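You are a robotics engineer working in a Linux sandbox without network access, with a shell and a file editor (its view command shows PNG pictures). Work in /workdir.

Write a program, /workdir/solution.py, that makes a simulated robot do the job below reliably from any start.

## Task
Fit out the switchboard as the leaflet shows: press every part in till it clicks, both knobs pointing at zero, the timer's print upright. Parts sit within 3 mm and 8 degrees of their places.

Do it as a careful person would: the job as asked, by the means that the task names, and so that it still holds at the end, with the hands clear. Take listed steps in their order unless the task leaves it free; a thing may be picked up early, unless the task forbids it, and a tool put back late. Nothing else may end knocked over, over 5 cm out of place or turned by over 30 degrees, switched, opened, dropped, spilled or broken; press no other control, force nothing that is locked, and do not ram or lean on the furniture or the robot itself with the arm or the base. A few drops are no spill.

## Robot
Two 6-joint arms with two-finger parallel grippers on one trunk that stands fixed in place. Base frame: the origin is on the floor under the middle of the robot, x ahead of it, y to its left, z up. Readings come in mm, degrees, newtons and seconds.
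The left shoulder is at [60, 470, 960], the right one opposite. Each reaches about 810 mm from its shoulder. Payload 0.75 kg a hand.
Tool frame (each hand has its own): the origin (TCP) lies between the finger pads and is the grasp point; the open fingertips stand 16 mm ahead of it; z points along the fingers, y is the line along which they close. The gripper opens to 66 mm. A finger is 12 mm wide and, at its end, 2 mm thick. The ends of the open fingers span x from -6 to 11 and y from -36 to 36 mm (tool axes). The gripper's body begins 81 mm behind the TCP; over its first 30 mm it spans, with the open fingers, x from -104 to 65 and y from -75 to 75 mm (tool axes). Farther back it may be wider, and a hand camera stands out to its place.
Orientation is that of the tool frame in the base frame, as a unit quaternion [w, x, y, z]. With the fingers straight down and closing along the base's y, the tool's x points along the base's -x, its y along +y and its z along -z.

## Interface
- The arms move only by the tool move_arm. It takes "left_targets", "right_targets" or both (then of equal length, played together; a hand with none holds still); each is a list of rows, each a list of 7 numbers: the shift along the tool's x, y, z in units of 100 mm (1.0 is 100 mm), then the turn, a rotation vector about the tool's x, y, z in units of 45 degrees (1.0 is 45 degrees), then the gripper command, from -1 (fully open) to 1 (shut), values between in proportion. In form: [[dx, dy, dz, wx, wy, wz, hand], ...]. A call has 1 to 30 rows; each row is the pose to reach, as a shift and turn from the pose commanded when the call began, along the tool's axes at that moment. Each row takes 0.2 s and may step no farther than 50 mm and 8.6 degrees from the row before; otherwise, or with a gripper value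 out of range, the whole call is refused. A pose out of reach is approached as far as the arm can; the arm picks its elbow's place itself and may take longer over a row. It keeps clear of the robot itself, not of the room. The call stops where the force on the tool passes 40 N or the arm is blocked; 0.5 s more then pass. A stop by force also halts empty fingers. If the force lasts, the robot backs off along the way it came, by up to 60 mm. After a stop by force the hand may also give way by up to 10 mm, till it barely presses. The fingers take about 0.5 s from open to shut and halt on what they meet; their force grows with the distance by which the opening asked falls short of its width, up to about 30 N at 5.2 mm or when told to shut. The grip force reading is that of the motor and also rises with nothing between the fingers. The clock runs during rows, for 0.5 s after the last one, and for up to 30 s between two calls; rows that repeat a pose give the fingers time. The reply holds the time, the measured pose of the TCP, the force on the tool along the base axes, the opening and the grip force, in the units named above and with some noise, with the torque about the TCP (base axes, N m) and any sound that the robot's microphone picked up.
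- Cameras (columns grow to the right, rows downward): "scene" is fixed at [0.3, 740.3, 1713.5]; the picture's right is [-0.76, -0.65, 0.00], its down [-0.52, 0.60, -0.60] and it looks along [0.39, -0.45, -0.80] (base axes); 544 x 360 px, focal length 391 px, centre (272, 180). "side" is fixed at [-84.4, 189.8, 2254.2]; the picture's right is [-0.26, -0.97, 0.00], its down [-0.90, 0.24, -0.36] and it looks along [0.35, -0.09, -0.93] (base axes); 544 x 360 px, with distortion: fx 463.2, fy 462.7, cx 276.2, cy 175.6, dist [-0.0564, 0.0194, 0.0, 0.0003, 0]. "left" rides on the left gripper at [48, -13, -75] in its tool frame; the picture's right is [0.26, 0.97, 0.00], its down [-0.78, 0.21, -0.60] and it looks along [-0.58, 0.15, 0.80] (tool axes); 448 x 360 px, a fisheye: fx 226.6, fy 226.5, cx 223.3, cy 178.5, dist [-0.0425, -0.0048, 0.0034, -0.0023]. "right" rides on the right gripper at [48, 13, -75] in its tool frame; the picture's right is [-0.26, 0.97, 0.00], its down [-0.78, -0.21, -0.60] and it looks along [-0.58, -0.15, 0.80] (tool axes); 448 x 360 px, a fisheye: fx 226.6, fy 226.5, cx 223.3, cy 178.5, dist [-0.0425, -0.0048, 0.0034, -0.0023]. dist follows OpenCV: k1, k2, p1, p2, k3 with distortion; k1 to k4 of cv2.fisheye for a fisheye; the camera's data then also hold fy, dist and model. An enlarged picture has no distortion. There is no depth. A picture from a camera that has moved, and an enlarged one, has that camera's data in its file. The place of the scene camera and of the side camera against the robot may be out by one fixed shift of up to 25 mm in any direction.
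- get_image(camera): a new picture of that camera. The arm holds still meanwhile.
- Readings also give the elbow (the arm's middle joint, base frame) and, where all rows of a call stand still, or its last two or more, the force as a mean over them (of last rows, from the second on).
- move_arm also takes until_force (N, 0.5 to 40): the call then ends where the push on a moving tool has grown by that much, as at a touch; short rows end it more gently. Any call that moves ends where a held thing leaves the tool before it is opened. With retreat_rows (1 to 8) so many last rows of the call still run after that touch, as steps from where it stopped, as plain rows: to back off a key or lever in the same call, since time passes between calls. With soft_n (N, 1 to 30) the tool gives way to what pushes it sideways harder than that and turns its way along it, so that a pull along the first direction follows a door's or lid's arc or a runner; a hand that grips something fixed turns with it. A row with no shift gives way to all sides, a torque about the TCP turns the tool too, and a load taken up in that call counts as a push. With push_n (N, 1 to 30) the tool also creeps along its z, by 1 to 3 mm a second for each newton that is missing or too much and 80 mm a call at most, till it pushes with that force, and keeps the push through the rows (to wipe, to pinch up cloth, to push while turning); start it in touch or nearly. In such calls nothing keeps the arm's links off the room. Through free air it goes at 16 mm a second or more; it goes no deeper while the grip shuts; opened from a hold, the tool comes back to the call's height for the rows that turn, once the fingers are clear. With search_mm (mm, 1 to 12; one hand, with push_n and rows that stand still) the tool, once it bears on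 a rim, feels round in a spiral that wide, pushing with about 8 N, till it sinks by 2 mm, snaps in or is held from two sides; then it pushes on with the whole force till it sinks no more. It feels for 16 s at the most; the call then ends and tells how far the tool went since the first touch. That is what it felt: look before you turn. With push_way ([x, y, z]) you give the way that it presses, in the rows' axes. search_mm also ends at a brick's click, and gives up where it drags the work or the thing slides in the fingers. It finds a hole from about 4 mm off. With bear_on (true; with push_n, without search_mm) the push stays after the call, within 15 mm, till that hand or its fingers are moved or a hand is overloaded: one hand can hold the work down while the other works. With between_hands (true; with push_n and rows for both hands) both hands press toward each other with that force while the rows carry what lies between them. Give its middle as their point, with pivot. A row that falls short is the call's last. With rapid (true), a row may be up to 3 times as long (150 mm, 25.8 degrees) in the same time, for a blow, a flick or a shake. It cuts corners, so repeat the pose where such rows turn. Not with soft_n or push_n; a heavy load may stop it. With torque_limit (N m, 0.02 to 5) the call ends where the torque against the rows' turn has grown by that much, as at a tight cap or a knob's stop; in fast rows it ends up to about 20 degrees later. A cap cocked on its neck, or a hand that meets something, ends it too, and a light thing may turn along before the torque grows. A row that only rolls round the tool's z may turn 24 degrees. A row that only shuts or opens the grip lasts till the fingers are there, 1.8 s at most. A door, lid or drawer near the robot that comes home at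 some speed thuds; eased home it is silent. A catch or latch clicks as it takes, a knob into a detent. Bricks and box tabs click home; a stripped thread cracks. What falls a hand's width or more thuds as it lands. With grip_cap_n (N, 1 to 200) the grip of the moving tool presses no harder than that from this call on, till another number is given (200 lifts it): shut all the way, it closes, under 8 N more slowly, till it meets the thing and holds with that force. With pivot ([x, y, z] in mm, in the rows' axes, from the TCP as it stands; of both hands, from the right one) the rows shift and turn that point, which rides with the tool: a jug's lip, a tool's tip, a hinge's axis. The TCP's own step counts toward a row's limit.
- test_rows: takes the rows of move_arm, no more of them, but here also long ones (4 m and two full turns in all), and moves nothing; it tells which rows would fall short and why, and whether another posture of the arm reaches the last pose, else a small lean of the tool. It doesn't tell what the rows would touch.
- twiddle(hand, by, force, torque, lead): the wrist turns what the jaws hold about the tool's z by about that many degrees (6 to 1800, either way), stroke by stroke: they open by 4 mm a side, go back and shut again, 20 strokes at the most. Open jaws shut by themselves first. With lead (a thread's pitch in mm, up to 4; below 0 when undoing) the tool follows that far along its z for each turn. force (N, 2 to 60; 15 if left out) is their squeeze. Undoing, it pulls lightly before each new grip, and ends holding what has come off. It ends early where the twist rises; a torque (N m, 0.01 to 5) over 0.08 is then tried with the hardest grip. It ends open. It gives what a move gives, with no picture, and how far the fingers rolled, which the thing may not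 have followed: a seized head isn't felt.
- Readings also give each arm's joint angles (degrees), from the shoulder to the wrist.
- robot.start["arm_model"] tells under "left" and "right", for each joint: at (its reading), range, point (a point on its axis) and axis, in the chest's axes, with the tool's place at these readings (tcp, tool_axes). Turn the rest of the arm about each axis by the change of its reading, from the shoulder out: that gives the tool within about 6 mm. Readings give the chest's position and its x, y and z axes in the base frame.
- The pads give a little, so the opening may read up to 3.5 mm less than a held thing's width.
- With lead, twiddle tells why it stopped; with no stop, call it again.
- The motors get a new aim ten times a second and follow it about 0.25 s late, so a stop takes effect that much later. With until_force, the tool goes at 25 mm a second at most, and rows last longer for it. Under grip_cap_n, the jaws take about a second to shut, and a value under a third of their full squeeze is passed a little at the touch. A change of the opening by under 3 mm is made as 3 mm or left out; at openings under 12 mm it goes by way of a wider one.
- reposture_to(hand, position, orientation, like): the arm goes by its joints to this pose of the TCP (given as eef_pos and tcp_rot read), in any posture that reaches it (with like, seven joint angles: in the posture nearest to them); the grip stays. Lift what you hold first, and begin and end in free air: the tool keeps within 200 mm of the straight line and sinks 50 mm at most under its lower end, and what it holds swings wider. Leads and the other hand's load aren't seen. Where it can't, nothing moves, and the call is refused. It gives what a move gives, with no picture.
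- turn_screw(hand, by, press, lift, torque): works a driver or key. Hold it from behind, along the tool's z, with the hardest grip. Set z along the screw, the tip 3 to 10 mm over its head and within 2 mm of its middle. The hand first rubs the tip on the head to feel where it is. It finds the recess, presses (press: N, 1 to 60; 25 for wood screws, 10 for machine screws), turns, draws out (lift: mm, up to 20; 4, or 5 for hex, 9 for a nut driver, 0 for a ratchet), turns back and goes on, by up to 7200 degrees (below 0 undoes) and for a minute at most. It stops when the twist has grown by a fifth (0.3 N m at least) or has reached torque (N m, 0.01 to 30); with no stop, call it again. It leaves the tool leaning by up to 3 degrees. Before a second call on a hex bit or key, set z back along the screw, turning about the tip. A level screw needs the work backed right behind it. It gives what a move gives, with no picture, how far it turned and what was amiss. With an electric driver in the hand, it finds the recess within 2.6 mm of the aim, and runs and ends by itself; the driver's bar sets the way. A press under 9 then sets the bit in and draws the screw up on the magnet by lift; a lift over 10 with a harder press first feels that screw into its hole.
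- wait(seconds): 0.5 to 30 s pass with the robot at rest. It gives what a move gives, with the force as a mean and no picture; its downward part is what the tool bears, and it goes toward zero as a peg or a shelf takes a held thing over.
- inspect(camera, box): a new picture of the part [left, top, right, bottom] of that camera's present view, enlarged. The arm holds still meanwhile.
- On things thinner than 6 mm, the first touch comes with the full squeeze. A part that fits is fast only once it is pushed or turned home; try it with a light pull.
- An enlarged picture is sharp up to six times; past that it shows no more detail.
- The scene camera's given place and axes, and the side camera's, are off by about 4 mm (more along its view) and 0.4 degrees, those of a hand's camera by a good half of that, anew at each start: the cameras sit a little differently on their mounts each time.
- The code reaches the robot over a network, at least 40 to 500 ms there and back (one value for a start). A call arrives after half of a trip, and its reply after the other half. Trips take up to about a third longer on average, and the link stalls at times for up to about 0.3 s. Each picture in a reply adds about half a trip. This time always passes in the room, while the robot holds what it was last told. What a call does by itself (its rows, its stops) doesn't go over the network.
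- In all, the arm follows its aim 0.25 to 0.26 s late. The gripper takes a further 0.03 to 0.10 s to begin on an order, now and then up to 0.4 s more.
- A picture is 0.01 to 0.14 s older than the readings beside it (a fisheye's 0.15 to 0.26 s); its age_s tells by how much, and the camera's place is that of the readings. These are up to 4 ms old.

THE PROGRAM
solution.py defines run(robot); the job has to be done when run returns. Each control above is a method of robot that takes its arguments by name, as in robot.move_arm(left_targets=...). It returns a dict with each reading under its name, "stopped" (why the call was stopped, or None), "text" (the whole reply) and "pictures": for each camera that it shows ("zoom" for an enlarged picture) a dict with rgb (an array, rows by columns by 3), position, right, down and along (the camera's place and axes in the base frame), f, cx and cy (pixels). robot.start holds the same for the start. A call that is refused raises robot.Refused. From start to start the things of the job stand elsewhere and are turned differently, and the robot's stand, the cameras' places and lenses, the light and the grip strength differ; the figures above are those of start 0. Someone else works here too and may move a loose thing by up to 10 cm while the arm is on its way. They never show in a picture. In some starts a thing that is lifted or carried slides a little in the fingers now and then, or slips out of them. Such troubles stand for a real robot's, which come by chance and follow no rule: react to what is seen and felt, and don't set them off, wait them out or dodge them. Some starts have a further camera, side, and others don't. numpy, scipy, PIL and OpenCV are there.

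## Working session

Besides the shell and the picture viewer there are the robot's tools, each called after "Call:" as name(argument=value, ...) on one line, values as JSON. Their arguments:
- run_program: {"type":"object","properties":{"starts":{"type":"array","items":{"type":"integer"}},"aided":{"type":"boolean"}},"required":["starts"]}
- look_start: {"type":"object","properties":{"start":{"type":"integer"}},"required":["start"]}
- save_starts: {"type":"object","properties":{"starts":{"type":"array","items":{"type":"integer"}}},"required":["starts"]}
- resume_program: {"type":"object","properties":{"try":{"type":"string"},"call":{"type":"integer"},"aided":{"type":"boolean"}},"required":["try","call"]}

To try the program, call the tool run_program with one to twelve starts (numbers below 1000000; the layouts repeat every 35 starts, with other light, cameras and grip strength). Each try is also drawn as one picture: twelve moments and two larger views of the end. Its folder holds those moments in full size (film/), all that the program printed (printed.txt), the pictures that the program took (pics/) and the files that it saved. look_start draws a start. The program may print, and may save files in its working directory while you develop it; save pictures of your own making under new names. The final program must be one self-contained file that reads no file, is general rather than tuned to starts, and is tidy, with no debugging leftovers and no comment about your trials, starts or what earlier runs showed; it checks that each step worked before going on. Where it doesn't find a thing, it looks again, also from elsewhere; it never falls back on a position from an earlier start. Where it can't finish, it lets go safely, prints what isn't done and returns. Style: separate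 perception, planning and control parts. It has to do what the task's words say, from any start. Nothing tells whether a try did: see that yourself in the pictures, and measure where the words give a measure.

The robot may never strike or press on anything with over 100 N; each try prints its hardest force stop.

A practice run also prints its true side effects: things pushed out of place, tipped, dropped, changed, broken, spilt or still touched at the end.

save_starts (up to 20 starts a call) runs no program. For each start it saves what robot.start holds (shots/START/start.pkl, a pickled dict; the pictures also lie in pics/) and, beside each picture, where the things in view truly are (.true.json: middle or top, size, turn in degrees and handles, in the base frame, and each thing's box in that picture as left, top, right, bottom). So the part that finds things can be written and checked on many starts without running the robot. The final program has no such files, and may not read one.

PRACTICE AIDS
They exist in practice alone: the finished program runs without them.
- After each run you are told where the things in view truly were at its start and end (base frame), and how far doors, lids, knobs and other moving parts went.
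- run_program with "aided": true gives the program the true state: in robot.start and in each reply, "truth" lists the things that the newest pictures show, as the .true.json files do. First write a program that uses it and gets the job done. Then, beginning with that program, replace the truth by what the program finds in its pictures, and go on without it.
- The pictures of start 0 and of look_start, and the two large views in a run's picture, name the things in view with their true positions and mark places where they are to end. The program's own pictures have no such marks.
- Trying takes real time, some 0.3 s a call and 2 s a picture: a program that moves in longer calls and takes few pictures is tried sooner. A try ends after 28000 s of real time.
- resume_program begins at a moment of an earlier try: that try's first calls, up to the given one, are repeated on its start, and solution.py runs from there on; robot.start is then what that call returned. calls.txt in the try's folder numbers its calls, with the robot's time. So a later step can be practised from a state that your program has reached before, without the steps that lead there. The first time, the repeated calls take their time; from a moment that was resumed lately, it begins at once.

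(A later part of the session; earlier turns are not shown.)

```bash
cd /workdir; cat src/j_job.py rec.py trk.py ed.py
```

```text
# ======================================================================================
# The job.
# ======================================================================================

class Job:
    """Finds the parts, and fits them in the leaflet's order."""

    def __init__(self, robot):
        self.fitter = Fitter(robot)
        self.bench, self.planner = self.fitter.bench, self.fitter.planner
        self.unfound = []       # the kinds that were still missing after the last search

    def open_seats(self):
        return [(kind, seat) for kind, seat in SEATS if not any(part.home and part.seat is seat for part in self.bench.parts)]

    def loose(self):
        return [part for part in self.bench.parts if part.seat is None]

    def missing(self):
        """The kinds of which not all parts have been found."""
        return [kind for kind in KINDS if sum(part.kind is kind for part in self.bench.parts)
                < sum(wanted is kind for wanted, _ in SEATS)]

    # ---- Keeping track of the parts

    def adopt(self, kind, point):
        """Take note of the part of that kind near a point, if there is one that isn't known yet."""
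        part = self.fitter.study(kind, point)
        if part and all(np.linalg.norm(part.middle - other.middle) > 18 for other in self.bench.parts):
            self.bench.parts.append(part)

    def recheck(self, part):
        self.bench.parts.remove(part)
        self.adopt(part.kind, apply(grounded(part.kind, part.at), part.kind.middle))

    def search(self):
        """Look over the table for the leaflet and the parts that are missing; if need be, again from elsewhere."""
        fitter, bench = self.fitter, self.bench
        for aside in (0, 70, -60):
            arms = sorted(fitter.arms.values(), key=lambda arm: arm is not fitter.busy)
            sights = [sight for arm in arms for sight in fitter.overlook(arm, aside)]
            if bench.leaflet is None:
                leaflet, support = find_leaflet(sights, bench)
                print("leaflet %.2f" % support, leaflet[:3, 3], "board", bench.board[:3, 3])  #DBG
                bench.leaflet = leaflet if support > 0.4 else None
            spots = [spot for sight in sights for spot in spot_parts(whole_table(sight, bench), self.missing())]
            tried = []
            for _, kind, point in sorted(spots, key=lambda spot: -spot[0]):
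                taken = [part.middle for part in bench.parts] + [at for other, at in tried if other is kind]
                if kind in self.missing() and all(np.linalg.norm((point - at)[:2]) > 25 for at in taken):
                    tried.append((kind, point))
                    self.adopt(kind, point)
            self.unfound = self.missing()
            if not self.unfound:
                return

    # ---- Choosing moves

    def seat_for(self, part):
        return next(seat for kind, seat in self.open_seats() if kind is part.kind)

    def make_room(self, part):
        """A move that takes away a neighbour which keeps the hand from a part, or None."""
        near = [other for other in self.loose() if other is not part and np.linalg.norm(other.middle - part.middle) < 120]
        return self.next_move([other for other in near if np.isfinite(
            self.planner.take_costs(part, self.fitter.terrain(part, other))).any()], gently=True)

    def next_move(self, parts, seat=None, gently=False):
        """The best move toward a seat for any of some parts, or None; with no seat, a move to a free place."""
        def proper(part):
            return self.planner.plan(part, self.seat_for(part) if seat is None else seat, self.fitter.terrain(part),
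                                     aside=seat is None or part.doubtful)

        def pinched(part, least_room=2):
            return self.planner.plan_pinch(part, self.seat_for(part), self.fitter.terrain(part), least_room)

        for way in (proper, pinched) + (() if gently else (self.make_room, functools.partial(pinched, least_room=-3))):
            moves = list(filter(None, map(way, parts)))
            if moves:
                return min(moves, key=lambda move: move.cost)
        return None

    # ---- Doing them

    def perform(self, move):
        fitter, part, arm = self.fitter, move.part, self.fitter.arms[move.side]
        print("==", part.kind.name, move.side, "stops", move.stops, "rough" * move.rough, "doubtful" * part.doubtful, "cost %.1f" % move.cost, "width %.0f" % move.grasp.width, "z", move.grasp.tool[:3, 2], "t=%d" % _CLOCK[0])  #DBG
        if not fitter.pick(move):
            return
        fitter.carry(arm, move)
        if move.stops:
            fitter.put_down(arm, move.put)
            if move.rough or part.doubtful:
                self.recheck(part)
        else:
            fitter.plug_in(arm, move)
            part.home = fitter.press_home(part)

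    def recover(self):
        """After a trouble: shun the pose that led to it, free the hand, and look again at the loose parts nearby."""
        fitter, arm = self.fitter, self.fitter.busy
        if arm is None:
            return
        if fitter.goal:
            self.planner.shunned.append(fitter.goal)
        held, where = arm.load, arm.tool[:3, 3]
        fitter.free_hand()
        fitter.goal = None
        for part in self.loose():
            if part is held or np.linalg.norm((part.middle - where)[:2]) < 130:
                self.recheck(part)

    def attempt(self, step, *arguments):
        """Take a step, and recover if it goes wrong.  Gives False where the step tells that it has nothing to do."""
        try:
            return step(*arguments)
        except Trouble as trouble:
            print("  TROUBLE", trouble, "c%d" % _CALLS[0])  #DBG
        for _ in range(3):
            try:  #DBG
                self.recover(); break  #DBG
            except Trouble as trouble:  #DBG
                print("  TROUBLE in recovery", trouble, "c%d" % _CALLS[0]); continue  #DBG
            with contextlib.suppress(Trouble):
                self.recover()
                break
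        return True

    def get_bearings(self):
        """Calibrate an arm that isn't calibrated yet, or else look for the parts."""
        fitter = self.fitter
        fitter.rest()
        for arm in fitter.arms.values():
            if arm.astray:
                arm.reset(arm.rest)
        for arm in fitter.arms.values():
            fitter.calibrate(arm)
        self.search()
        return False

    def clear_ahead(self):
        """Bring a part into the open that would be out of reach behind the fitted ones."""
        fitted = [solid for kind, seat in SEATS for solid in Part(kind, self.bench.board @ seat).solids()]
        terrain = Terrain(self.bench.fixtures() + fitted)
        if self.missing() != self.unfound:
            self.search()
        move = self.next_move([part for part in self.loose() if np.isinf(self.planner.take_costs(part, terrain)).all()])
        if move:
            self.perform(move)
        return move is not None

    def advance(self, kind, seat):
        """Make one move toward having a seat filled."""
        plugged = [part for part in self.bench.parts if part.seat is seat]
        if plugged and plugged[0].home:
            return False
        if self.missing() != self.unfound or kind in self.unfound:
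            self.search()
        move = self.next_move(plugged or [part for part in self.loose() if part.kind is kind], seat)
        if move:
            self.perform(move)
        return move is not None

    def persist(self, tries, step, *arguments):
        """Repeat a step till it has nothing more to do, or the tries are used up.  Tells which."""
        return not all(self.attempt(step, *arguments) for _ in range(tries))

    def do(self):
        if self.persist(2, self.get_bearings):
            self.persist(10, self.clear_ahead)
            for _ in range(2):
                for kind, seat in self.open_seats():
                    self.persist(12, self.advance, kind, seat)
        self.persist(3, self.fitter.rest)


def run(robot):
    job = Job(robot)
    job.do()
    for kind, _ in job.open_seats():
        print(f"Not done: a {kind.name} isn't fitted")


import pickle as _pk, time as _time, builtins as _bi, traceback as _tb
np.set_printoptions(precision=1, suppress=True, linewidth=200)
_CLOCK=[0]; _TRUTH=[[]]; _D=[]; _N=[0]; _CALLS=[0]
class _Rec:
    def __init__(s,r): s._r=r; s.start=r.start; s.Refused=r.Refused; s.log=[]; _TRUTH[0]=r.start.get('truth',[])
    def __getattr__(s,n):
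        def f(**k):
            _CALLS[0]+=1
            try: r=getattr(s._r,n)(**k)
            except s.Refused as e:
                s.log.append((n,'refused',k,str(e),0)); print('REFUSED',n,e); raise
            _CLOCK[0]=r.get('time_s',_CLOCK[0])
            if r.get('pictures'): _TRUTH[0]=r.get('truth',[])
            s.log.append((n,'',k,{a:b for a,b in r.items() if a!='pictures'},0)); return r
        return f
def dbg_error(kind,T):
    ts=[t for t in _TRUTH[0] if kind.name in t['name'].replace('lamp ','')]
    if not ts: return ''
    m=apply(T,kind.middle); t=min(ts,key=lambda t:np.linalg.norm(m-t['centre']))
    return 'err %s tilt %d/%d'%(m-t['centre'],np.degrees(np.arccos(np.clip(T[2,2],-1,1))),t['tilt'])
def dbg_save(name,sight,*things):
    view,cam,cov=sight
    im=np.ascontiguousarray((255*(view.rgb/255)**.7).astype(np.uint8))
    for sh,T in things:
        m=EdgeMatch(view,sh,inverse(cam)@T,3,cov)
        if m.count:
            near=(m.strength*np.exp(-.5*m.offset**2)).max(1)
            for uv,n in zip(m.uv,near): cv2.circle(im,tuple(np.round(uv*16).astype(int)),14,(0,255,0) if n>.4 else (255,0,0),-1,cv2.LINE_AA,4)
    _N[0]+=1; cv2.putText(im,'%d %s'%(_N[0],name),(4,16),0,.55,(255,255,0),1,cv2.LINE_AA)
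    cv2.imwrite('d%03d.jpg'%_N[0],im[...,::-1])
    a=_JOB[0].fitter.busy; b=_JOB[0].bench
    _D.append(dict(n=_N[0],name=name,pic=view._pic,cam=cam,mount=a.calibration.mount(a.side),opening=a.opening,T=[T for _,T in things],B=b.board,L=b.leaflet,truth=_TRUTH[0],call=_CALLS[0],tool=a.tool,hold=a.hold))
    _bi.print('[%d c%d]'%(_N[0],_CALLS[0]),end='',file=_OUT)
_vi=View.__init__
def _vinit(s,p): _vi(s,p); s._pic=p
View.__init__=_vinit
_JOB=[None]; _ji=Job.__init__
def _jinit(s,r): _JOB[0]=s; _ji(s,r)
Job.__init__=_jinit
_run=run
_OUT=open('out.txt','w')
def print(*a,**k): _bi.print(*a,file=_OUT,flush=True)
def run(robot):
    R=_Rec(robot); t0=_time.time()
    try: _run(R)
    except Exception: print(_tb.format_exc()); _bi.print('CRASH',_tb.format_exc()[-300:])
    finally:
        print('calls',_CALLS[0],'robot time',_CLOCK[0],'real %.0f'%(_time.time()-t0),'cpu %.0f'%_time.process_time())
        _pk.dump((R.start,R.log),open('log.pkl','wb')); _pk.dump(_D,open('D.pkl','wb'))
def edge_directions(view):
    """For each pixel a complex number: its angle is twice that of the edge there, its size near 1 on a clear edge."""
    tone = np.sqrt(view.tone + 0.01)
    slopes = sum(unit * cv2.Sobel(cv2.GaussianBlur(tone, (0, 0), 1.0), -1, *order) / 8 for unit, order in ((1, (1, 0)), (1j, (0, 1))))
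    field = (slopes ** 2).mean(2)
    return field / (abs(field) + EPS ** 2)
EPS=0.004
class Likeness:
    def __init__(self, sight, kind, hold):
        view, camera, covered = sight
        self.kind,self.hold=kind,hold
        field = edge_directions(view)
        rows, columns = np.nonzero(abs(field[::3, ::3]) > 0.55)
        uv = 3 * np.c_[columns, rows]
        rays = unit(np.c_[(uv - view.centre) / view.focal, np.ones(len(uv))])
        into = inverse(hold) @ camera
        middle = apply(inverse(into), kind.middle)
        near = np.linalg.norm(np.cross(rays, middle), axis=1) < kind.radius + 1
        uv, rays = uv[near], rays[near]
        ranges = np.full(len(rays), np.linalg.norm(middle) - kind.radius)
        for _ in range(40):
            left = kind.shape.distance(apply(into, rays * ranges[:, None])) - 0.5
            ranges += np.clip(left, 0, 20)
        points = rays * ranges[:, None]
        keep = (left < 0.1) & ~covered(points)
        self.uv=uv[keep]
        self.points, self.marks = apply(camera, points[keep]), field[uv[keep, 1], uv[keep, 0]]

    def track(self, sight):
        view, camera, _ = sight
        field = edge_directions(view); field=np.dstack([field.real,field.imag]).astype(np.float32)
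        centre = self.points.mean(0)
        ray = unit((centre - camera[:3, 3]) * [1, 0, 1]); over = np.cross(ray, [0, 1, 0])
        def slide(s): return pose(centre + s[0] * over + s[1] * ray) @ turn("y", s[2]) @ pose(-centre)
        def scores(steps, blur, every):
            M = np.array([inverse(camera) @ slide(s) for s in steps])
            P = self.points[::every] @ M[:, :3, :3].transpose(0, 2, 1) + M[:, None, :3, 3]
            seen = view.sample(cv2.GaussianBlur(field, (0, 0), blur), view.pixels(P.reshape(-1, 3)).reshape(len(M), -1, 2))
            m=self.marks[::every]
            return (seen[...,0]@m.real+seen[...,1]@m.imag) / (abs(m) ** 2).sum()
        best = np.zeros(3)
        for spans, counts, blur in (((9, 8, 18), (31, 9, 13), 2.0), ((0.8, 2, 3), (9, 9, 9), 0.5)):
            steps = best + np.array(list(itertools.product(*(np.linspace(-a, a, n) for a, n in zip(spans, counts)))))
            sc = scores(steps, blur, len(self.points) // 300 + 1)
            best = steps[np.argmax(sc - 0.004 * np.linalg.norm(steps * [1, 1, 0.5], axis=1))]
        s0, s1 = scores([np.zeros(3), best], 0.5, 1)
        return slide(best) @ self.hold, s0, s1, best
def sub(f,a,b):
    f=[x for x in __import__('glob').glob('/workdir/src/'+f+'_*.py')][0]
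    s=open(f).read(); assert s.count(a)==1,(f,s.count(a),a); open(f,'w').write(s.replace(a,b))
```

```bash
cd /workdir; for f in mkheld.py t61.py t62.py t63.py t64.py dev.py ins.py hl.py; do echo "### $f"; cat $f; done; ls -la held.pkl; ls runs | tail -20
```

```text
### mkheld.py
from dev import *
import re
seqs=[]
for d in sorted(glob.glob('runs/0[12][0-9]_*')):
    if int(d[5:8])<int(sys.argv[1]) or not os.path.exists(d+'/D.pkl'): continue
    try: D={e['n']:e for e in pickle.load(open(d+'/D.pkl','rb'))}
    except Exception as ex: print(d,ex); continue
    cur=None
    for l in open(d+'/out.txt'):
        if l.startswith('=='):
            m=re.match(r'== (.*) (left|right) stops (\d).*width (\d+)',l)
            cur=dict(run=d[5:],kind=m[1],side=m[2],stops=int(m[3]),width=int(m[4]),pics=[],snap=False,rough='rough' in l) if m else None
            if cur: seqs.append(cur)
        if cur is None: continue
        s=l.strip()
        m=re.match(r'\[(\d+) c\d+\]\s+held',s)
        if m:
            e=dict(D[int(m[1])]); e.pop('truth'); e['D']=None; cur['pics'].append(e)
        m=re.match(r'\[(\d+) c\d+\]\s+see',s)
        if m: cur['see']=D[int(m[1])]
        if s.startswith('down') and cur['pics']:
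            cur['pics'][-1]['D']=float(re.findall(r'\[([^\]]*)\]',s)[0].split()[2]); cur['pics'][-1]['rub']=[]
        if s.startswith('rub') and cur['pics'] and 'rub' in cur['pics'][-1]: cur['pics'][-1]['rub'].append([float(x) for x in re.findall(r'\[([^\]]*)\]',s)[0].split()])
seqs=[s for s in seqs if s['pics']]
print(len(seqs),sum(len(s['pics']) for s in seqs)); pickle.dump(seqs,open('held.pkl','wb'))
### t61.py
from dev import *
import time
seqs=pickle.load(open('held.pkl','rb')); K={k.name:k for k in KINDS}
def tight(e,k,H,lateral,slack,reach=(12,8,5,3)):
    v=View(e['pic']); cov=finger_cover(e['mount'],e['opening']+1.6,0.0) if lateral else finger_cover(e['mount'],e['opening'])
    c=abs(H[1,:3]); sl=np.r_[slack[0]*(1-c)+slack[1]*c, slack[2]*(1-c)+slack[3]*c]
    T,s,_=fit_shape([(v,e['mount'],cov)],k.shape,H,sl,reach)
    return T,s
rows=[]
for s in seqs:
    k=K[s['kind']]; es=[e for e in s['pics'] if e['D'] is not None]
    if not es: continue
    e=es[0]; Hold=inverse(e['tool'])@e['T'][0]; tip=np.array([0,0,k.bottom])
    level=max([e['D']]+[r[2] for r in e['rub'][:1]])
    f=s['pics'][0]; H0=f['hold']
    cands=[Hold,H0,inverse(f['tool'])@f['T'][0],tight(f,k,H0,0,(2,1,1,1.3))[0],tight(f,k,H0,1,(2,1,1,1.3))[0],tight(f,k,H0,1,(1.2,1,1,1.0),(8,5,3))[0],tight(f,k,H0,1,(3,1,1,2.5))[0]]
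    rows.append((s['run'],f['n'],s['kind'],s['width'],[level+(apply(inverse(Hold)@H,tip)-tip)[2] for H in cands]))
for key in sorted({(r[2].split()[-1] if 'lens' in r[2] else r[2],r[3]) for r in rows}):
    rr=[r for r in rows if key[0] in r[2] and r[3]==key[1]]; A=np.array([r[4] for r in rr])
    print(key,len(rr),'med',np.median(A,0),'sd',A.std(0))
    if 'fuse' in key[0] or 'relay' in key[0]:
        for r in rr:
            if abs(np.array(r[4])+.3).max()>2: print('      ',r[0],r[1],np.array(r[4]))
### t62.py
from dev import *
import time
exec(open('trk.py').read())
seqs=pickle.load(open('held.pkl','rb')); K={k.name:k for k in KINDS}
def sight(e,lat): return View(e['pic']),e['mount'],(finger_cover(e['mount'],e['opening']+1.6,0.0) if lat else finger_cover(e['mount'],e['opening'],1.0))
res=[]; t0=time.time()
for s in seqs:
    if s['run'][:3]<'022': continue
    k=K[s['kind']]; f=s['pics'][0]; H=f['hold']; c=abs(H[1,:3])
    H1=fit_shape([sight(f,1)],k.shape,H,np.r_[2-c,1+.3*c],(12,8,5,3))[0]
    L=Likeness(sight(f,0),k,H1); line=''
    for e in s['pics'][1:]:
        Hn,s0,s1,b=L.track(sight(e,0)); Hold=inverse(e['tool'])@e['T'][0]; tip=np.array([0,0,k.bottom])
        D='' if e['D'] is None else ' D%.1f>%.1f'%(e['D'],e['D']+(apply(inverse(Hold)@Hn,tip)-tip)[2])
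        line+=' | #%d %.2f %.2f (%.1f %.1f %.0f)%s'%(e['n'],s0,s1,*b,D); res.append((k.name,s0,s1,*b))
    if line: print(s['run'].replace('start',''),k.name[:6],s['width'],'#%d n%d'%(f['n'],len(L.points)),line,flush=True)
print(time.time()-t0,len(res))
### t63.py
from dev import *
import time
exec(open('trk.py').read())
seqs=pickle.load(open('held.pkl','rb')); K={k.name:k for k in KINDS}
def sight(e,lat): return View(e['pic']),e['mount'],(finger_cover(e['mount'],e['opening']+1.6,0.0) if lat else finger_cover(e['mount'],e['opening'],1.0))
EPS=float(sys.argv[1]); lat=int(sys.argv[2]); res=[]; big=[]
for s in seqs:
    if s['run'][:3]<'021': continue
    k=K[s['kind']]; f=s['pics'][0]; H=f['hold']; c=abs(H[1,:3])
    H1=fit_shape([sight(f,1)],k.shape,H,np.r_[2-c,1+.3*c],(12,8,5,3))[0]
    L=Likeness(sight(f,lat),k,H1)
    for e in s['pics'][1:]:
        Hn,s0,s1,b=L.track(sight(e,0)); res.append((s1-s0,s1,len(L.points),*b))
        if s1-s0>.03: big.append('%s %s#%d %.2f %.2f (%.1f %.1f %.0f)'%(s['run'].replace('start',''),k.name[:4],e['n'],s0,s1,*b))
        if e['D'] is not None: break
R=np.array(res); q=R[R[:,0]<=.03]
print('EPS',EPS,lat,'n',len(R),'rms of quiet',np.sqrt((q[:,3:]**2).mean(0)),'score pct',np.percentile(R[:,1],(0,2,10,50)),'min n',R[:,2].min()); print('\n'.join(big))
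### t64.py
from dev import *
exec(open('trk.py').read()); EPS=.009
seqs=pickle.load(open('held.pkl','rb')); K={k.name:k for k in KINDS}
def sight(e,lat): return View(e['pic']),e['mount'],(finger_cover(e['mount'],e['opening']+1.6,0.0) if lat else finger_cover(e['mount'],e['opening'],1.0))
ims=[]
for run,n in (('023_start15',35),('023_start13',21),('023_start8',35)):
  for s in seqs:
    if s['run']==run and any(e['n']==n for e in s['pics']):
        k=K[s['kind']]; f=s['pics'][0]; e=[e for e in s['pics'] if e['n']==n][0]
        L=Likeness(sight(f,1),k,f['hold']); v0=View(f['pic']); v1=View(e['pic'])
        sc=v0.focal[0]/v1.focal[0]; M=np.array([[sc,0,v0.centre[0]-sc*v1.centre[0]],[0,sc,v0.centre[1]-sc*v1.centre[1]]])
        w=cv2.warpAffine(v1.rgb,M,v0.rgb.shape[1::-1],flags=cv2.INTER_CUBIC)
        a=v0.rgb.copy(); b=w.copy()
        for u in L.uv: b[u[1],u[0]]=(255,0,0)
        ims+=[cv2.resize(x[120:340,70:390],None,fx=2,fy=2,interpolation=cv2.INTER_CUBIC) for x in (a,w,b)]
montage(ims,3,'v/a.png',1)
### dev.py
import sys; sys.path.insert(0,'/workdir')
from tools import *
np.set_printoptions(precision=2,suppress=True,linewidth=200)
for f in ('a_geom','b_shape','c_view','d_models','e_find','f_kin','g_plan'): exec(open(f'/workdir/src/{f}.py').read())
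def draw(view,shape,seen_at,im=None,s=2,covered=None,col=None):
    if im is None: im=cv2.resize((255*(view.rgb/255)**.7).astype(np.uint8),None,fx=s,fy=s,interpolation=cv2.INTER_CUBIC)
    m=EdgeMatch(view,shape,seen_at,3,covered)
    if m.count:
        near=(m.strength*np.exp(-.5*m.offset**2)).max(1)
        for uv,n in zip(m.uv,near):
            cv2.circle(im,tuple(np.round(((uv+.5)*s-.5)*16).astype(int)),16,col or ((0,255,0) if n>.4 else (255,0,0)),-1,cv2.LINE_AA,4)
    return im
from probe_lib import qR
from scipy.spatial import ConvexHull
def finger_cover(cam_in_tool,opening,grow=3):
    hulls=[]
    for s in(-1,1):
        V=[(x,s*(opening/2+y),z) for z,xs,ys in ((16,(-2.5,7.5),(0,1.5)),(-39,(-17.5,22.5),(3,25)),(-56,(-24,33),(4,27)),(-85,(-24,33),(4,27))) for x in xs for y in ys]
        hulls.append(ConvexHull(V).equations)
    eye=cam_in_tool[:3,3]
    def cov(P):
        ray=apply(cam_in_tool,P)-eye; out=(apply(cam_in_tool,P)[:,2]<-70)
        for E in hulls:
            d=ray@E[:,:3].T; t=-(E[:,:3]@eye+E[:,3]-grow)/np.where(abs(d)<1e-9,1e-9,d)
            near=np.where(d<0,t,-1).max(1); far=np.where(d>0,t,9).min(1)
            out|=(near<far)&(near<1)&(far>0)
        return out
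    return cov
def tool(r,h): return pose(r[h+'_eef_pos'],qR(r[h+'_tcp_rot']))
class Frozen(Shape):
    counts=None; k=0
    def _n(s,n):
        if Frozen.counts is None: return n
        if Frozen.k>=len(Frozen.counts): Frozen.counts.append(n)
        Frozen.k+=1; return Frozen.counts[Frozen.k-1]
    def _along(s,half):
        n=s._n(len(Shape._along(s,half))); return ((np.arange(n)+.5)/n*2-1)[:,None]*half
    def _round(s,r):
        n=s._n(len(Shape._round(s,r))); a=(np.arange(n)+.5)/n*2*np.pi; return np.c_[np.cos(a),np.sin(a),0*a]
    def outline(s,eye):
        Frozen.k=s.k0; return Shape.outline(s,eye)
    def __init__(s,*a,**k):
        Frozen.k=0; Shape.__init__(s,*a,**k); s.k0=Frozen.k
def bundle(make,P,free,groups,reach=3,iters=4,slack=(20,20,20,5,5,5),psig=3.):
    """groups: list of dict(T=pose, sights=[(view,cam,covered)])"""
    P=dict(P)
    for it in range(iters):
        Frozen.counts=[]; S=make(P); S.outline(np.array([0,0,500.]))
        Sd=[make({**P,k:P[k]+.02}) for k in free]
        n=len(free); H=np.eye(n)/psig**2; g=np.zeros(n); back=[]; sup=[]
        for G in groups:
            G['T'],s,_=fit_shape(G['sights'],S,G['T'],G.get('slack',slack),reaches=(reach,2)); G['s']=s
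            if s<G.get('min',.4): continue
            sup.append(s)
            A=np.zeros((6+n,6+n)); A[:6,:6]=np.diag(1/np.array(G.get('slack',slack),float)**2); b=np.zeros(6+n)
            for v,cam,cov in G['sights']:
                m=EdgeMatch(v,S,inverse(cam)@G['T'],reach+1,cov)
                if not m.count: continue
                eye=inverse(m.seen_at)[:3,3]
                J=np.c_[m.slope,np.stack([((m._pixels(s_.outline(eye)[0][m.index])-m.uv)*m.normal).sum(1)/.02 for s_ in Sd],1)]
                J=np.where(abs(J)>60,0,J)
                o,w=m.pull(np.zeros(6),reach/2.5)
                A+=(J.T*w)@J; b+=(J.T*w)@o
            K=A[6:,:6]@np.linalg.inv(A[:6,:6]); H+=A[6:,6:]-K@A[:6,6:]; g+=b[6:]-K@b[:6]
        d=np.linalg.solve(H,g)
        for k,x in zip(free,d): P[k]=P[k]+1.3*float(x)
        print(it,len(sup),'/',len(groups),'support %.3f'%np.mean(sup),'max step %.2f'%abs(d).max(),flush=True)
    Frozen.counts=None
    return P,dict(zip(free,np.sqrt(np.diag(np.linalg.inv(H)))))
def fmt(P): return ' '.join(f'{k}={v:.2f}' for k,v in P.items())
### ins.py
import sys,re,glob
for f in sorted(sum((glob.glob('runs/'+a+'*/out.txt') for a in sys.argv[1].split(',')),[])):
    cur=None; out=[]
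    for l in open(f):
        if l.startswith('=='):
            if cur and len(cur)>1: out.append(cur)
            m=re.match(r'== (.*) (left|right) stops (\d).*width (\d+) z (\[.*\])',l); cur=['%s %s %s w%s %s'%(f[5:-8].replace('start',''),m[1],m[2][0],m[4],m[5].replace(' ',''))]
            continue
        if cur is None: continue
        v=re.findall(r'\[([^\]]*)\]',l); s=l.strip()
        num=lambda i:[float(x) for x in v[i].split()]
        if s.startswith('down'): cur.append('| D%.1f'%num(0)[2])
        elif s.startswith('rub'): cur.append('%.1f'%num(0)[2])
        elif s.startswith('trial'): cur.append('T%.1f'%num(0)[2])
        elif s.startswith('push'): cur.append('p%s:%.1f'%(s.split()[1],num(0)[2]))
        elif s.startswith('heard'): cur.append(s[6:].upper())
        elif s.startswith('press'): cur.append('PRESS')
        elif ' seat ' in s and s.startswith('['): cur.append('(s%s z%.1f)'%(s.split('seat')[1].split()[0],num(1)[2]))
        elif 'TROUBLE' in s and len(cur)>1: cur.append('TROUBLE')
    if cur and len(cur)>1: out.append(cur)
    for c in out:
        if len(sys.argv)<3 or sys.argv[2] in c[0]: print(' '.join(c))
### hl.py
import sys,re,glob
for f in sorted(sum((glob.glob('runs/'+a+'*/out.txt') for a in sys.argv[1].split(',')),[])):
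    cur=None; out=[]
    for l in open(f):
        if l.startswith('=='):
            if cur and len(cur)>1: out.append(cur)
            m=re.match(r'== (.*) (left|right) stops (\d).*width (\d+) z (\[.*\])',l); cur=['%s %s %s s%s w%s'%(f[5:-8].replace('start',''),m[1][:6],m[2][0],m[3],m[4])]
            continue
        if cur is None: continue
        v=re.findall(r'\[([^\]]*)\]',l); s=l.strip()
        num=lambda i:[float(x) for x in v[i].split()]
        if s.startswith('down'): cur.append('D%.1f'%num(0)[2])
        elif ' held ' in s and s.startswith('['):
            x=num(1); import numpy as np
            cur.append('#%s %s %.1f/%.0f'%(v[0].split()[0],s.split('held')[1].split()[1],np.linalg.norm(x[:3]),np.linalg.norm(x[3:])))
    if cur and len(cur)>1: out.append(cur)
    for c in out:
        big=any(float(a)>2.5 or float(b)>4 for a,b in re.findall(r' ([\d.]+)/(\d+)',' '.join(c)))
        if big or len(sys.argv)>2: print(' | '.join(c))
-rw-r--r-- 1 agent agent 567744862 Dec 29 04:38 held.pkl
018_start32
018_start7
019_start0
020_start37
020_start38
020_start39
020_start40
020_start41
020_start44
020_start45
020_start49
021_start37
022_start14
022_start5
023_start1
023_start13
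023_start14
023_start15
023_start7
023_start8
```

```bash
cd /workdir; python ins.py 023,022 | cut -c1-260
```

```text
022_14 porcelain fuse l w18 [0.80.-0.7] | D1.5 -0.3 -1.9 -5.5 | D-2.7 | D0.8 1.6 1.3 1.4 1.1 0.6 TROUBLE
022_14 porcelain fuse l w18 [-0.80.-0.6] | D0.0 -0.3 -0.3 -0.4 -0.2 | D0.2 -0.2 -0.0 -0.2 -0.1 -0.3 -0.2 -0.3 -2.1 -2.0 -2.9 | D0.2 0.2 0.1 -0.0 0.2 -0.0 -0.1 -0.4 -0.1 -1.8 -1.6 -3.6 | D1.3 -0.2 -0.4 -1.3 -1.7 -2.5 | D1.4 1.7 1.3 1.1 0.9 1.0 1.0 0.7 0.5 -0.3 
022_14 relay r w29 [-0.0.7-0.7] | D-0.2 -1.8 -2.0 -2.3 | D-0.1 -1.5 -2.2 -3.1 | D-0.0 0.0 -0.2 -0.0 -0.2 -0.2 -0.3 -0.4 -0.2 -1.6 -2.1 -2.6 | D0.2 0.2 0.1 -0.1 -0.1 0.4 -0.1 -0.5 -0.3 -0.8 -0.7 -1.6 T-2.6 | D0.4 0.1 0.3 0.2 -1.3 -1.7 -2.0 -2.2 -2.5 TROUBLE
022_14 relay r w29 [-0.0.8-0.6] | D0.5 -0.5 -0.9 -1.2 -1.5 -1.9 -2.9 | D1.9 1.6 0.8 0.6 -0.3 -0.8 -1.7 -1.8 -2.3 | D0.7 0.4 0.3 0.1 -0.0 -0.1 -0.0 -1.1 -1.1 -2.4 | D0.4 0.4 -1.0 -2.0 -2.1 -2.9 | D1.8 0.3 0.2 0.1 0.1 -1.3 -1.7 -2.9 TROUBLE TROUBLE
022_14 relay r w22 [0.50.-0.9] | D-0.9 -2.6 | D0.2 0.2 -1.2 -1.9 -2.9 | D0.9 0.3 0.2 0.2 -0.2 -1.5 -3.2 | D1.1 0.7 0.8 -2.8 | D1.6 1.1 0.7 -0.2 -1.5 -1.5 -2.2 -2.2 | D1.1 1.1 1.2 0.9 1.2 1.0 | D1.3 0.5 -0.3 -0.7 -1.4 -1.4 -2.0 -2.4 p5:4.6 p10:4.4 p15:3.3 SNAP 
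022_14 red lens l w23 [-0.1-0.4-0.9] | D-1.9 -3.4 | D-3.3 | D-1.4 -4.2 | D-4.3 | D0.0 -4.3 | D-3.3 p5:6.1 p10:1.4 p15:1.2 p19:0.5 p23:-1.0 (s0.59 z4.9) (s0.70 z4.5) PRESS (s0.42 z-1.0) p8:6.1 SNAP p16:4.9 (s0.89 z1.9)
022_5 porcelain fuse l w58 [-0.0.8-0.6] | D-0.0 -0.1 | D-2.2 | D0.2 0.5 0.3 0.3 -0.1 -2.6 | D-1.6 -3.4 | D0.1 0.2 0.2 -0.1 -0.3 -0.1 -1.3 -3.4 | D-1.9 -3.2 p5:8.3 p10:5.1 p15:4.0 SNAP p19:-0.1 (s0.72 z0.2)
022_5 small fuse l w14 [0.70.-0.7] | D0.7 0.0 | D-1.7 -2.9 | D0.6 0.4 0.3 0.3 0.2 0.1 -0.0 0.3 -1.1 -1.9 -3.3 | D0.4 0.4 0.3 0.4 0.3 0.5 0.5 0.3 0.2 0.2 0.3 | D0.5 0.6 -0.4 -1.2 -3.2 | D0.1 -2.3 p5:8.3 p10:5.4 SNAP p15:0.7 (s0.71 z-0.0)
022_5 relay r w29 [-0.0.8-0.7] | D3.3 -0.2 -1.7 -1.9 -2.4 | D0.2 -0.0 -0.3 -0.3 -0.2 -0.3 -0.3 -0.4 -0.5 -0.8 -1.7 -2.2 -2.8 | D0.2 -0.6 -0.5 -1.0 -1.0 -2.1 -1.9 -2.4 | D0.1 -0.1 -0.3 -0.2 -0.1 -0.5 -0.4 -0.4 -1.0 -1.3 -2.4 | D-0.0 -0.1 -0.4 -0.2 -0.9 -1.2 -2.
022_5 red lens l w23 [0.4-0.1-0.9] | D-3.5 | D-1.2 -2.1 -2.8 | D-0.7 -0.8 -1.1 -1.0 -1.5 -1.6 -2.1 -2.7 | D-1.0 -1.3 -1.6 -1.8 -1.7 -1.9 -2.3 | D-0.4 -0.5 -0.6 -1.0 -1.0 -2.0 -2.7 | D-2.3 p5:5.5 p10:4.1 p15:4.1 p19:4.0 p23:4.0 (s0.84 z3.1) (s0.83 z1.4) PRESS (
023_1 porcelain fuse l w46 [-0.0.8-0.6] | D3.0 3.0 3.0 3.1 2.8 2.5 1.9 2.2 | D4.8 4.8 4.6 4.7 4.4 2.7 0.9 0.2 -0.6 -1.8 -2.5 p5:8.4 p10:8.3 p15:6.7 p19:4.9 p23:4.7 (s0.71 z12.3) TROUBLE TROUBLE TROUBLE TROUBLE
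023_1 porcelain fuse l w46 [-0.0.3-1.] | D-1.1 -1.2 -1.0 -1.4 -1.8 -5.5 p5:2.9 p10:1.5 SNAP p15:-1.1 (s0.56 z2.6)
023_1 small fuse l w32 [-0.0.8-0.7] | D-0.6 -0.8 -0.9 -1.0 -1.2 -2.5 p5:7.7 p10:5.2 p15:3.9 p19:3.4 p23:3.0 (s0.76 z4.2) (s0.85 z2.8) PRESS (s0.79 z3.4) p8:1.0 p16:0.8 p22:0.5 SNAP p26:-3.1 (s0.76 z1.4)
023_1 relay r w29 [-0.0.7-0.7] | D0.6 -0.3 -1.3 -1.2 -1.8 -1.7 -2.3 p5:5.1 p10:4.6 p15:4.3 p19:4.1 p23:2.9 SNAP (s0.79 z0.7) (s0.79 z0.4)
023_1 relay r w29 [-0.0.7-0.7] | D0.7 -1.0 -1.7 -1.8 -2.7 p5:5.2 p10:5.0 p15:3.9 p19:3.3 SNAP p23:-0.5 (s0.70 z0.1)
023_1 timer r w45 [-0.0.8-0.6] | D-3.1 p5:3.6 p10:0.3 SNAP p15:-1.0 (s0.70 z-0.2)
023_1 red lens l w23 [0.-0.-1.] | D-1.4 -2.9 p5:6.9 p10:5.9 p15:-0.8 SNAP p19:-2.0 (s0.82 z-1.9)
023_1 yellow lens l w23 [0.0.-1.] | D-2.1 -3.1 p5:2.8 p10:-0.5 SNAP p15:-1.6 (s0.87 z0.8)
023_1 green lens l w23 [0.2-0.4-0.9] | D-1.0 -1.6 -2.3 p5:7.6 p10:5.5 p15:2.1 p19:0.8 p23:-0.4 (s0.91 z0.6) (s0.82 z0.6) PRESS (s0.88 z1.3) p8:0.9 p16:0.8 SNAP p22:-0.2 (s0.88 z-0.8)
023_1 knob r w28 [0.60.-0.8] | D-1.0 -1.2 -1.6 -4.3 p5:3.5 p10:0.8 p15:0.4 SNAP p19:-0.9 (s0.78 z-1.0)
023_1 knob r w28 [0.-0.-1.] | D-1.1 -1.2 -1.5 -1.7 -1.8 -4.5 p5:2.4 p10:0.3 SNAP p15:-1.2 (s0.61 z-1.6)
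023_13 porcelain fuse l w46 [-0.0.8-0.7] | D2.6 2.7 2.5 2.4 0.3 -0.9 -2.2 p5:9.1 p10:8.1 p15:7.6 p19:7.1 p23:7.2 (s0.75 z14.1) TROUBLE
023_13 porcelain fuse l w46 [-0.0.8-0.6] | D0.9 -1.1 -2.8 p5:6.3 p10:4.6 SNAP p15:1.3 (s0.58 z0.9)
023_13 porcelain fuse r w46 [-0.0.7-0.7] | D-1.2 -2.9 p5:4.2 p10:-0.6 SNAP p15:-2.2 (s0.70 z0.8)
023_13 small fuse r w32 [-0.0.8-0.7] | D6.4 6.4 6.5 6.2 3.8 2.3 -0.3 -1.3 T-2.2 | D4.7 5.0 4.8 5.0 2.9 2.0 -0.6 -2.0 -2.5 p5:8.8 p10:8.6 p15:8.3 p19:8.5 p23:8.2 (s0.64 z14.7) | D3.8 3.8 1.9 1.0 -0.9 -2.3 p5:8.0 SNAP p10:5.9 (s0.86 z2.0)
023_13 relay r w29 [-0.0.7-0.7] | D-0.5 -1.7 -2.3 p5:5.3 p10:4.3 p15:3.5 p19:2.8 SNAP p23:-0.7 (s0.80 z0.2)
023_13 relay r w29 [-0.0.7-0.7] | D-0.5 -1.4 -2.2 -2.2 p5:5.5 p10:4.8 p15:3.8 p19:3.2 SNAP p23:-0.4 (s0.84 z0.1)
023_13 timer r w45 [-0.0.8-0.7] | D-3.0 p5:2.3 p10:1.7 SNAP p15:0.8 (s0.72 z-0.2)
023_13 red lens r w23 [-0.20.-1.] | D-0.4 -2.9 p5:6.9 p10:6.7 p15:6.5 p19:5.8 p23:-3.0 (s0.49 z-0.8) (s0.62 z8.6) PRESS (s0.38 z-0.3) p8:-10.8 THUD p16:-14.7 p22:-14.8 (s0.42 z-1.0)
023_13 yellow lens l w23 [-0.4-0.2-0.9] | D-3.7 p5:5.0 p10:-0.8 p15:-2.6 SNAP p19:-3.7 (s0.79 z-0.7)
023_13 green lens l w23 [0.1-0.6-0.8] | D-0.2 -2.8 p5:7.0 p10:2.5 p15:2.5 p19:2.3 p23:2.1 (s0.48 z2.8) (s0.83 z0.4) PRESS (s0.87 z-0.3) SNAP p8:1.1 (s0.85 z-2.5)
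023_13 knob r w28 [0.1-0.2-1.] | D-0.6 -0.9 -0.8 -1.6 -4.1 p5:2.4 p10:-0.1 SNAP p15:-1.3 (s0.77 z-0.5)
023_13 knob r w28 [0.-0.-1.] | D-1.4 -1.3 -3.2 p5:2.5 p10:-0.2 SNAP p15:-1.8 (s0.58 z-1.6)
023_14 porcelain fuse l w18 [0.80.-0.7] | D1.7 1.6 -0.6 -1.5 -2.3 p5:6.3 p10:5.8 p15:4.2 SNAP p19:1.5 (s0.49 z-0.1)
023_14 porcelain fuse r w18 [0.80.-0.7] | D0.8 1.0 0.3 0.1 -0.0 -2.4 p5:6.9 p10:5.1 p15:4.2 p19:1.0 p23:0.5 SNAP (s0.65 z3.5) (s0.70 z0.8)
023_14 small fuse r w14 [-0.50.-0.9] | D-1.3 -1.6 -3.5 p5:8.0 p10:5.4 SNAP p15:2.3 (s0.92 z-0.7)
023_14 relay r w29 [-0.0.7-0.7] | D-0.5 -2.1 -2.3 p5:5.7 p10:5.4 p15:4.1 p19:3.7 SNAP p23:-0.7 (s0.79 z1.1)
023_14 relay r w29 [-0.0.7-0.7] | D7.0 7.5 7.5 8.1 7.3 7.7 6.7 6.9 | D11.6 12.8 12.5 13.7 13.0 14.4 12.4 12.6 11.5 11.4 9.8 11.3 | D14.0 14.6 14.0 15.4 15.0 15.9 13.7 15.5 12.9 13.2 12.2 13.4 11.3 12.0 10.6 TROUBLE
023_14 relay r w29 [-0.0.8-0.6] | D-0.1 -1.5 -1.9 -2.0 -2.1 -2.4 p5:5.4 p10:4.2 p15:3.9 SNAP p19:0.0 (s0.76 z0.3)
023_14 timer r w45 [-0.0.8-0.6] | D-2.0 -2.3 p5:4.5 p10:0.2 SNAP p15:-1.1 (s0.76 z-0.2)
023_14 red lens l w23 [-0.1-0.4-0.9] | D-2.6 p5:7.1 p10:6.6 p15:6.2 p19:5.9 p23:-1.9 (s0.44 z5.3) (s0.47 z-0.8) PRESS (s0.43 z-5.6) SNAP (s0.88 z-0.7)
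023_14 yellow lens l w23 [-0.3-0.3-0.9] | D-1.2 -3.7 p5:5.8 p10:0.5 p15:0.2 p19:-2.2 p23:-2.3 (s0.70 z3.8) (s0.76 z-1.2) PRESS (s0.85 z1.8) p8:-0.4 SNAP p16:-1.5 (s0.86 z0.6)
023_14 green lens r w23 [0.40.2-0.9] | D-2.2 p5:6.4 p10:2.3 p15:2.0 p19:1.6 p23:0.7 (s0.64 z4.6) (s0.71 z0.6) PRESS (s0.81 z-1.1) p8:0.7 SNAP p16:-0.4 (s0.83 z-3.2)
023_14 knob r w28 [0.2-0.1-1.] | D1.7 -0.5 -0.6 -3.8 p5:2.8 p10:0.0 p15:-0.3 SNAP p19:-1.6 (s0.75 z-1.0)
023_14 knob r w28 [-0.1-0.2-1.] | D-0.7 -0.7 -1.2 -4.5 p5:3.3 p10:0.3 p15:-0.8 SNAP p19:-1.7 (s0.64 z-1.0)
023_15 porcelain fuse r w18 [-0.70.-0.8] | D-0.6 -1.6 -1.9 -6.0 p5:5.7 p10:4.6 p15:3.3 SNAP p19:-0.4 (s0.71 z0.6)
023_15 porcelain fuse r w46 [-0.0.7-0.7] | D2.5 2.4 2.2 2.1 1.9 1.7 0.9 -1.0 T-5.3 p5:6.4 p10:6.5 p15:6.1 p19:6.0 p23:5.8 (s0.44 z14.0) | D3.3 3.0 3.1 1.2 -1.4 -2.7 p5:9.0 p10:6.6 p15:4.2 p19:3.8 p23:3.5 (s0.58 z1.0) (s0.55 z-2.3) PRESS (s0.58 z2.7) p8:-0.3 p1
023_15 small fuse r w32 [0.-0.3-1.] | D0.9 -2.0 -2.4 p5:7.3 p10:3.7 SNAP p15:-0.4 (s0.70 z-0.6)
023_15 relay r w29 [-0.0.8-0.6] | D-0.5 -1.4 -2.2 -2.5 p5:5.3 p10:4.7 p15:3.5 p19:1.5 SNAP p23:-1.1 (s0.74 z0.0)
023_15 relay r w29 [-0.0.8-0.7] | D0.1 -0.2 -0.3 -1.3 -1.9 -2.2 p5:5.6 p10:4.8 p15:3.8 p19:3.0 SNAP p23:-0.6 (s0.75 z-0.1)
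023_15 timer r w45 [-0.0.7-0.7] | D-2.1 -4.0 p5:2.4 p10:0.5 SNAP p15:-0.9 (s0.65 z-0.2)
023_15 red lens l w23 [0.40.1-0.9] | D-2.0 -2.8 p5:6.9 p10:5.8 p15:3.4 p19:1.2 p23:1.0 (s0.49 z0.6) (s0.56 z0.3) PRESS (s0.63 z2.0) p8:3.8 p16:3.7 p22:3.6 p26:3.5 p30:3.4 p33:3.4 (s0.36 z3.1)
023_15 red lens r w23 [-0.10.4-0.9] (s0.25 z-0.5) TROUBLE
023_15 yellow lens r w23 [0.2-0.1-1.] | D-2.9 p5:5.4 p10:4.3 p15:-1.6 SNAP p19:-3.0 (s0.79 z-0.9)
023_15 green lens r w23 [0.20.4-0.9] | D-3.5 p5:3.1 p10:0.3 SNAP p15:-1.0 (s0.78 z-1.1)
023_15 knob r w28 [-0.10.2-1.] | D-1.9 -3.7 p5:2.8 p10:-0.5 p15:-1.0 SNAP p19:-2.0 (s0.66 z-1.8)
023_15 knob r w28 [0.2-0.4-0.9] | D-1.3 -1.3 -2.0 -4.5 p5:3.2 p10:-0.1 SNAP p15:-1.9 (s0.77 z-1.2)
023_7 porcelain fuse l w46 [-0.0.8-0.6] | D4.5 4.6 4.2 4.5 4.4 4.5 3.7 3.7 | D4.4 5.0 4.4 4.8 4.3 4.4 4.0 4.0 2.6 3.2 1.9 2.0 | D5.1 5.2 4.8 5.2 4.7 6.0 4.7 5.5 3.4 4.6 2.4 2.9 1.0 2.0 0.8 | D3.8 4.7 4.0 4.8 3.9 4.1 2.7 3.4 1.0 2.7 1.1 TROUBLE
023_7 porcelain fuse l w58 [-0.0.8-0.6] | D0.2 -0.0 -2.6 p5:8.0 p10:5.4 p15:3.9 p19:3.6 SNAP p23:-0.3 (s0.60 z-0.2)
023_7 porcelain fuse r w46 [-0.0.8-0.7] | D-1.1 -2.3 p5:8.8 p10:5.8 p15:4.8 SNAP p19:0.8 (s0.62 z0.9)
023_7 small fuse r w14 [0.30.-1.] | D-0.6 -2.2 -3.6 p5:7.4 p10:3.8 SNAP p15:-0.2 (s0.84 z0.1)
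023_7 relay r w29 [-0.0.7-0.7] | D-0.6 -1.1 -2.0 -2.0 -2.2 -2.3 p5:5.7 p10:5.0 p15:4.0 p19:2.0 SNAP p23:0.2 (s0.81 z0.1)
023_7 relay r w29 [-0.0.7-0.7] | D0.2 0.3 0.2 0.1 -1.3 -1.6 -2.1 -2.2 T-3.2 p5:4.7 p10:4.5 p15:2.5 SNAP p19:0.4 (s0.81 z0.3)
023_7 timer r w45 [-0.0.8-0.6] | D-1.8 -4.2 p5:3.1 p10:1.0 SNAP p15:0.1 (s0.76 z-0.3)
023_7 red lens l w23 [0.4-0.2-0.9] | D-1.7 -2.9 p5:2.6 p10:0.9 p15:0.7 SNAP p19:-0.1 (s0.78 z-0.9)
023_7 yellow lens l w23 [-0.4-0.2-0.9] | D1.2 -1.7 -2.6 p5:7.2 p10:1.5 p15:0.5 SNAP p19:-0.4 (s0.79 z-1.1)
023_7 green lens l w23 [0.40.4-0.8] | D-1.6 -1.4 -1.3 -2.8 p5:3.3 p10:0.8 SNAP p15:-0.4 (s0.82 z-0.4)
023_7 knob r w28 [0.-0.-1.] | D-0.4 -1.6 -2.3 p5:4.8 p10:1.0 p15:0.0 SNAP p19:-0.8 (s0.69 z-1.4)
023_7 knob r w28 [-0.1-0.4-0.9] | D-0.7 -0.7 -0.6 -0.5 -1.5 -4.1 p5:3.5 p10:0.9 SNAP p15:-0.8 (s0.63 z-0.7)
023_8 porcelain fuse l w46 [-0.0.8-0.7] | D1.2 0.6 -2.6 p5:6.4 p10:4.8 SNAP p15:0.8 (s0.60 z0.7)
023_8 porcelain fuse l w46 [-0.0.8-0.6] | D-0.3 -3.7 p5:5.3 p10:3.1 SNAP p15:-0.4 (s0.74 z0.2)
023_8 small fuse l w32 [-0.0.7-0.8] | D-1.7 -3.8 p5:6.1 p10:3.2 p15:1.5 SNAP p19:-2.1 (s0.82 z-1.0)
023_8 relay r w29 [-0.0.8-0.7] | D0.3 0.3 -0.6 -1.4 -1.8 -2.1 -2.3 p5:5.6 p10:4.9 p15:3.4 p19:3.0 SNAP p23:-0.2 (s0.83 z1.1)
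023_8 relay r w29 [-0.0.8-0.7] | D-0.5 -1.7 -2.4 p5:5.2 p10:4.7 p15:3.5 SNAP p19:-0.4 (s0.83 z0.4)
023_8 timer r w45 [-0.0.8-0.6] | D-2.6 p5:2.2 p10:0.2 p15:-0.3 SNAP p19:-1.2 (s0.76 z-1.2)
023_8 red lens l w23 [0.4-0.1-0.9] | D-2.0 -4.3 p5:1.4 SNAP p10:0.0 (s0.82 z-0.6)
023_8 yellow lens r w23 [-0.1-0.2-1.] | D0.7 -3.0 p5:5.9 p10:0.1 SNAP p15:-2.6 (s0.81 z-1.5)
023_8 green lens l w23 [-0.0.2-1.] | D-2.2 p5:1.3 p10:-0.9 p15:-1.9 p19:-2.0 p23:-2.1 (s0.84 z-2.0) SNAP (s0.84 z-1.1)
023_8 knob r w28 [0.-0.-1.] | D0.8 -1.9 -3.1 p5:5.6 p10:5.4 p15:2.1 SNAP p19:0.9 (s0.72 z-1.0)
023_8 knob r w28 [0.-0.-1.] | D-0.9 -1.3 -3.8 p5:0.9 p10:-0.7 SNAP p15:-1.9 (s0.67 z-0.7)
```

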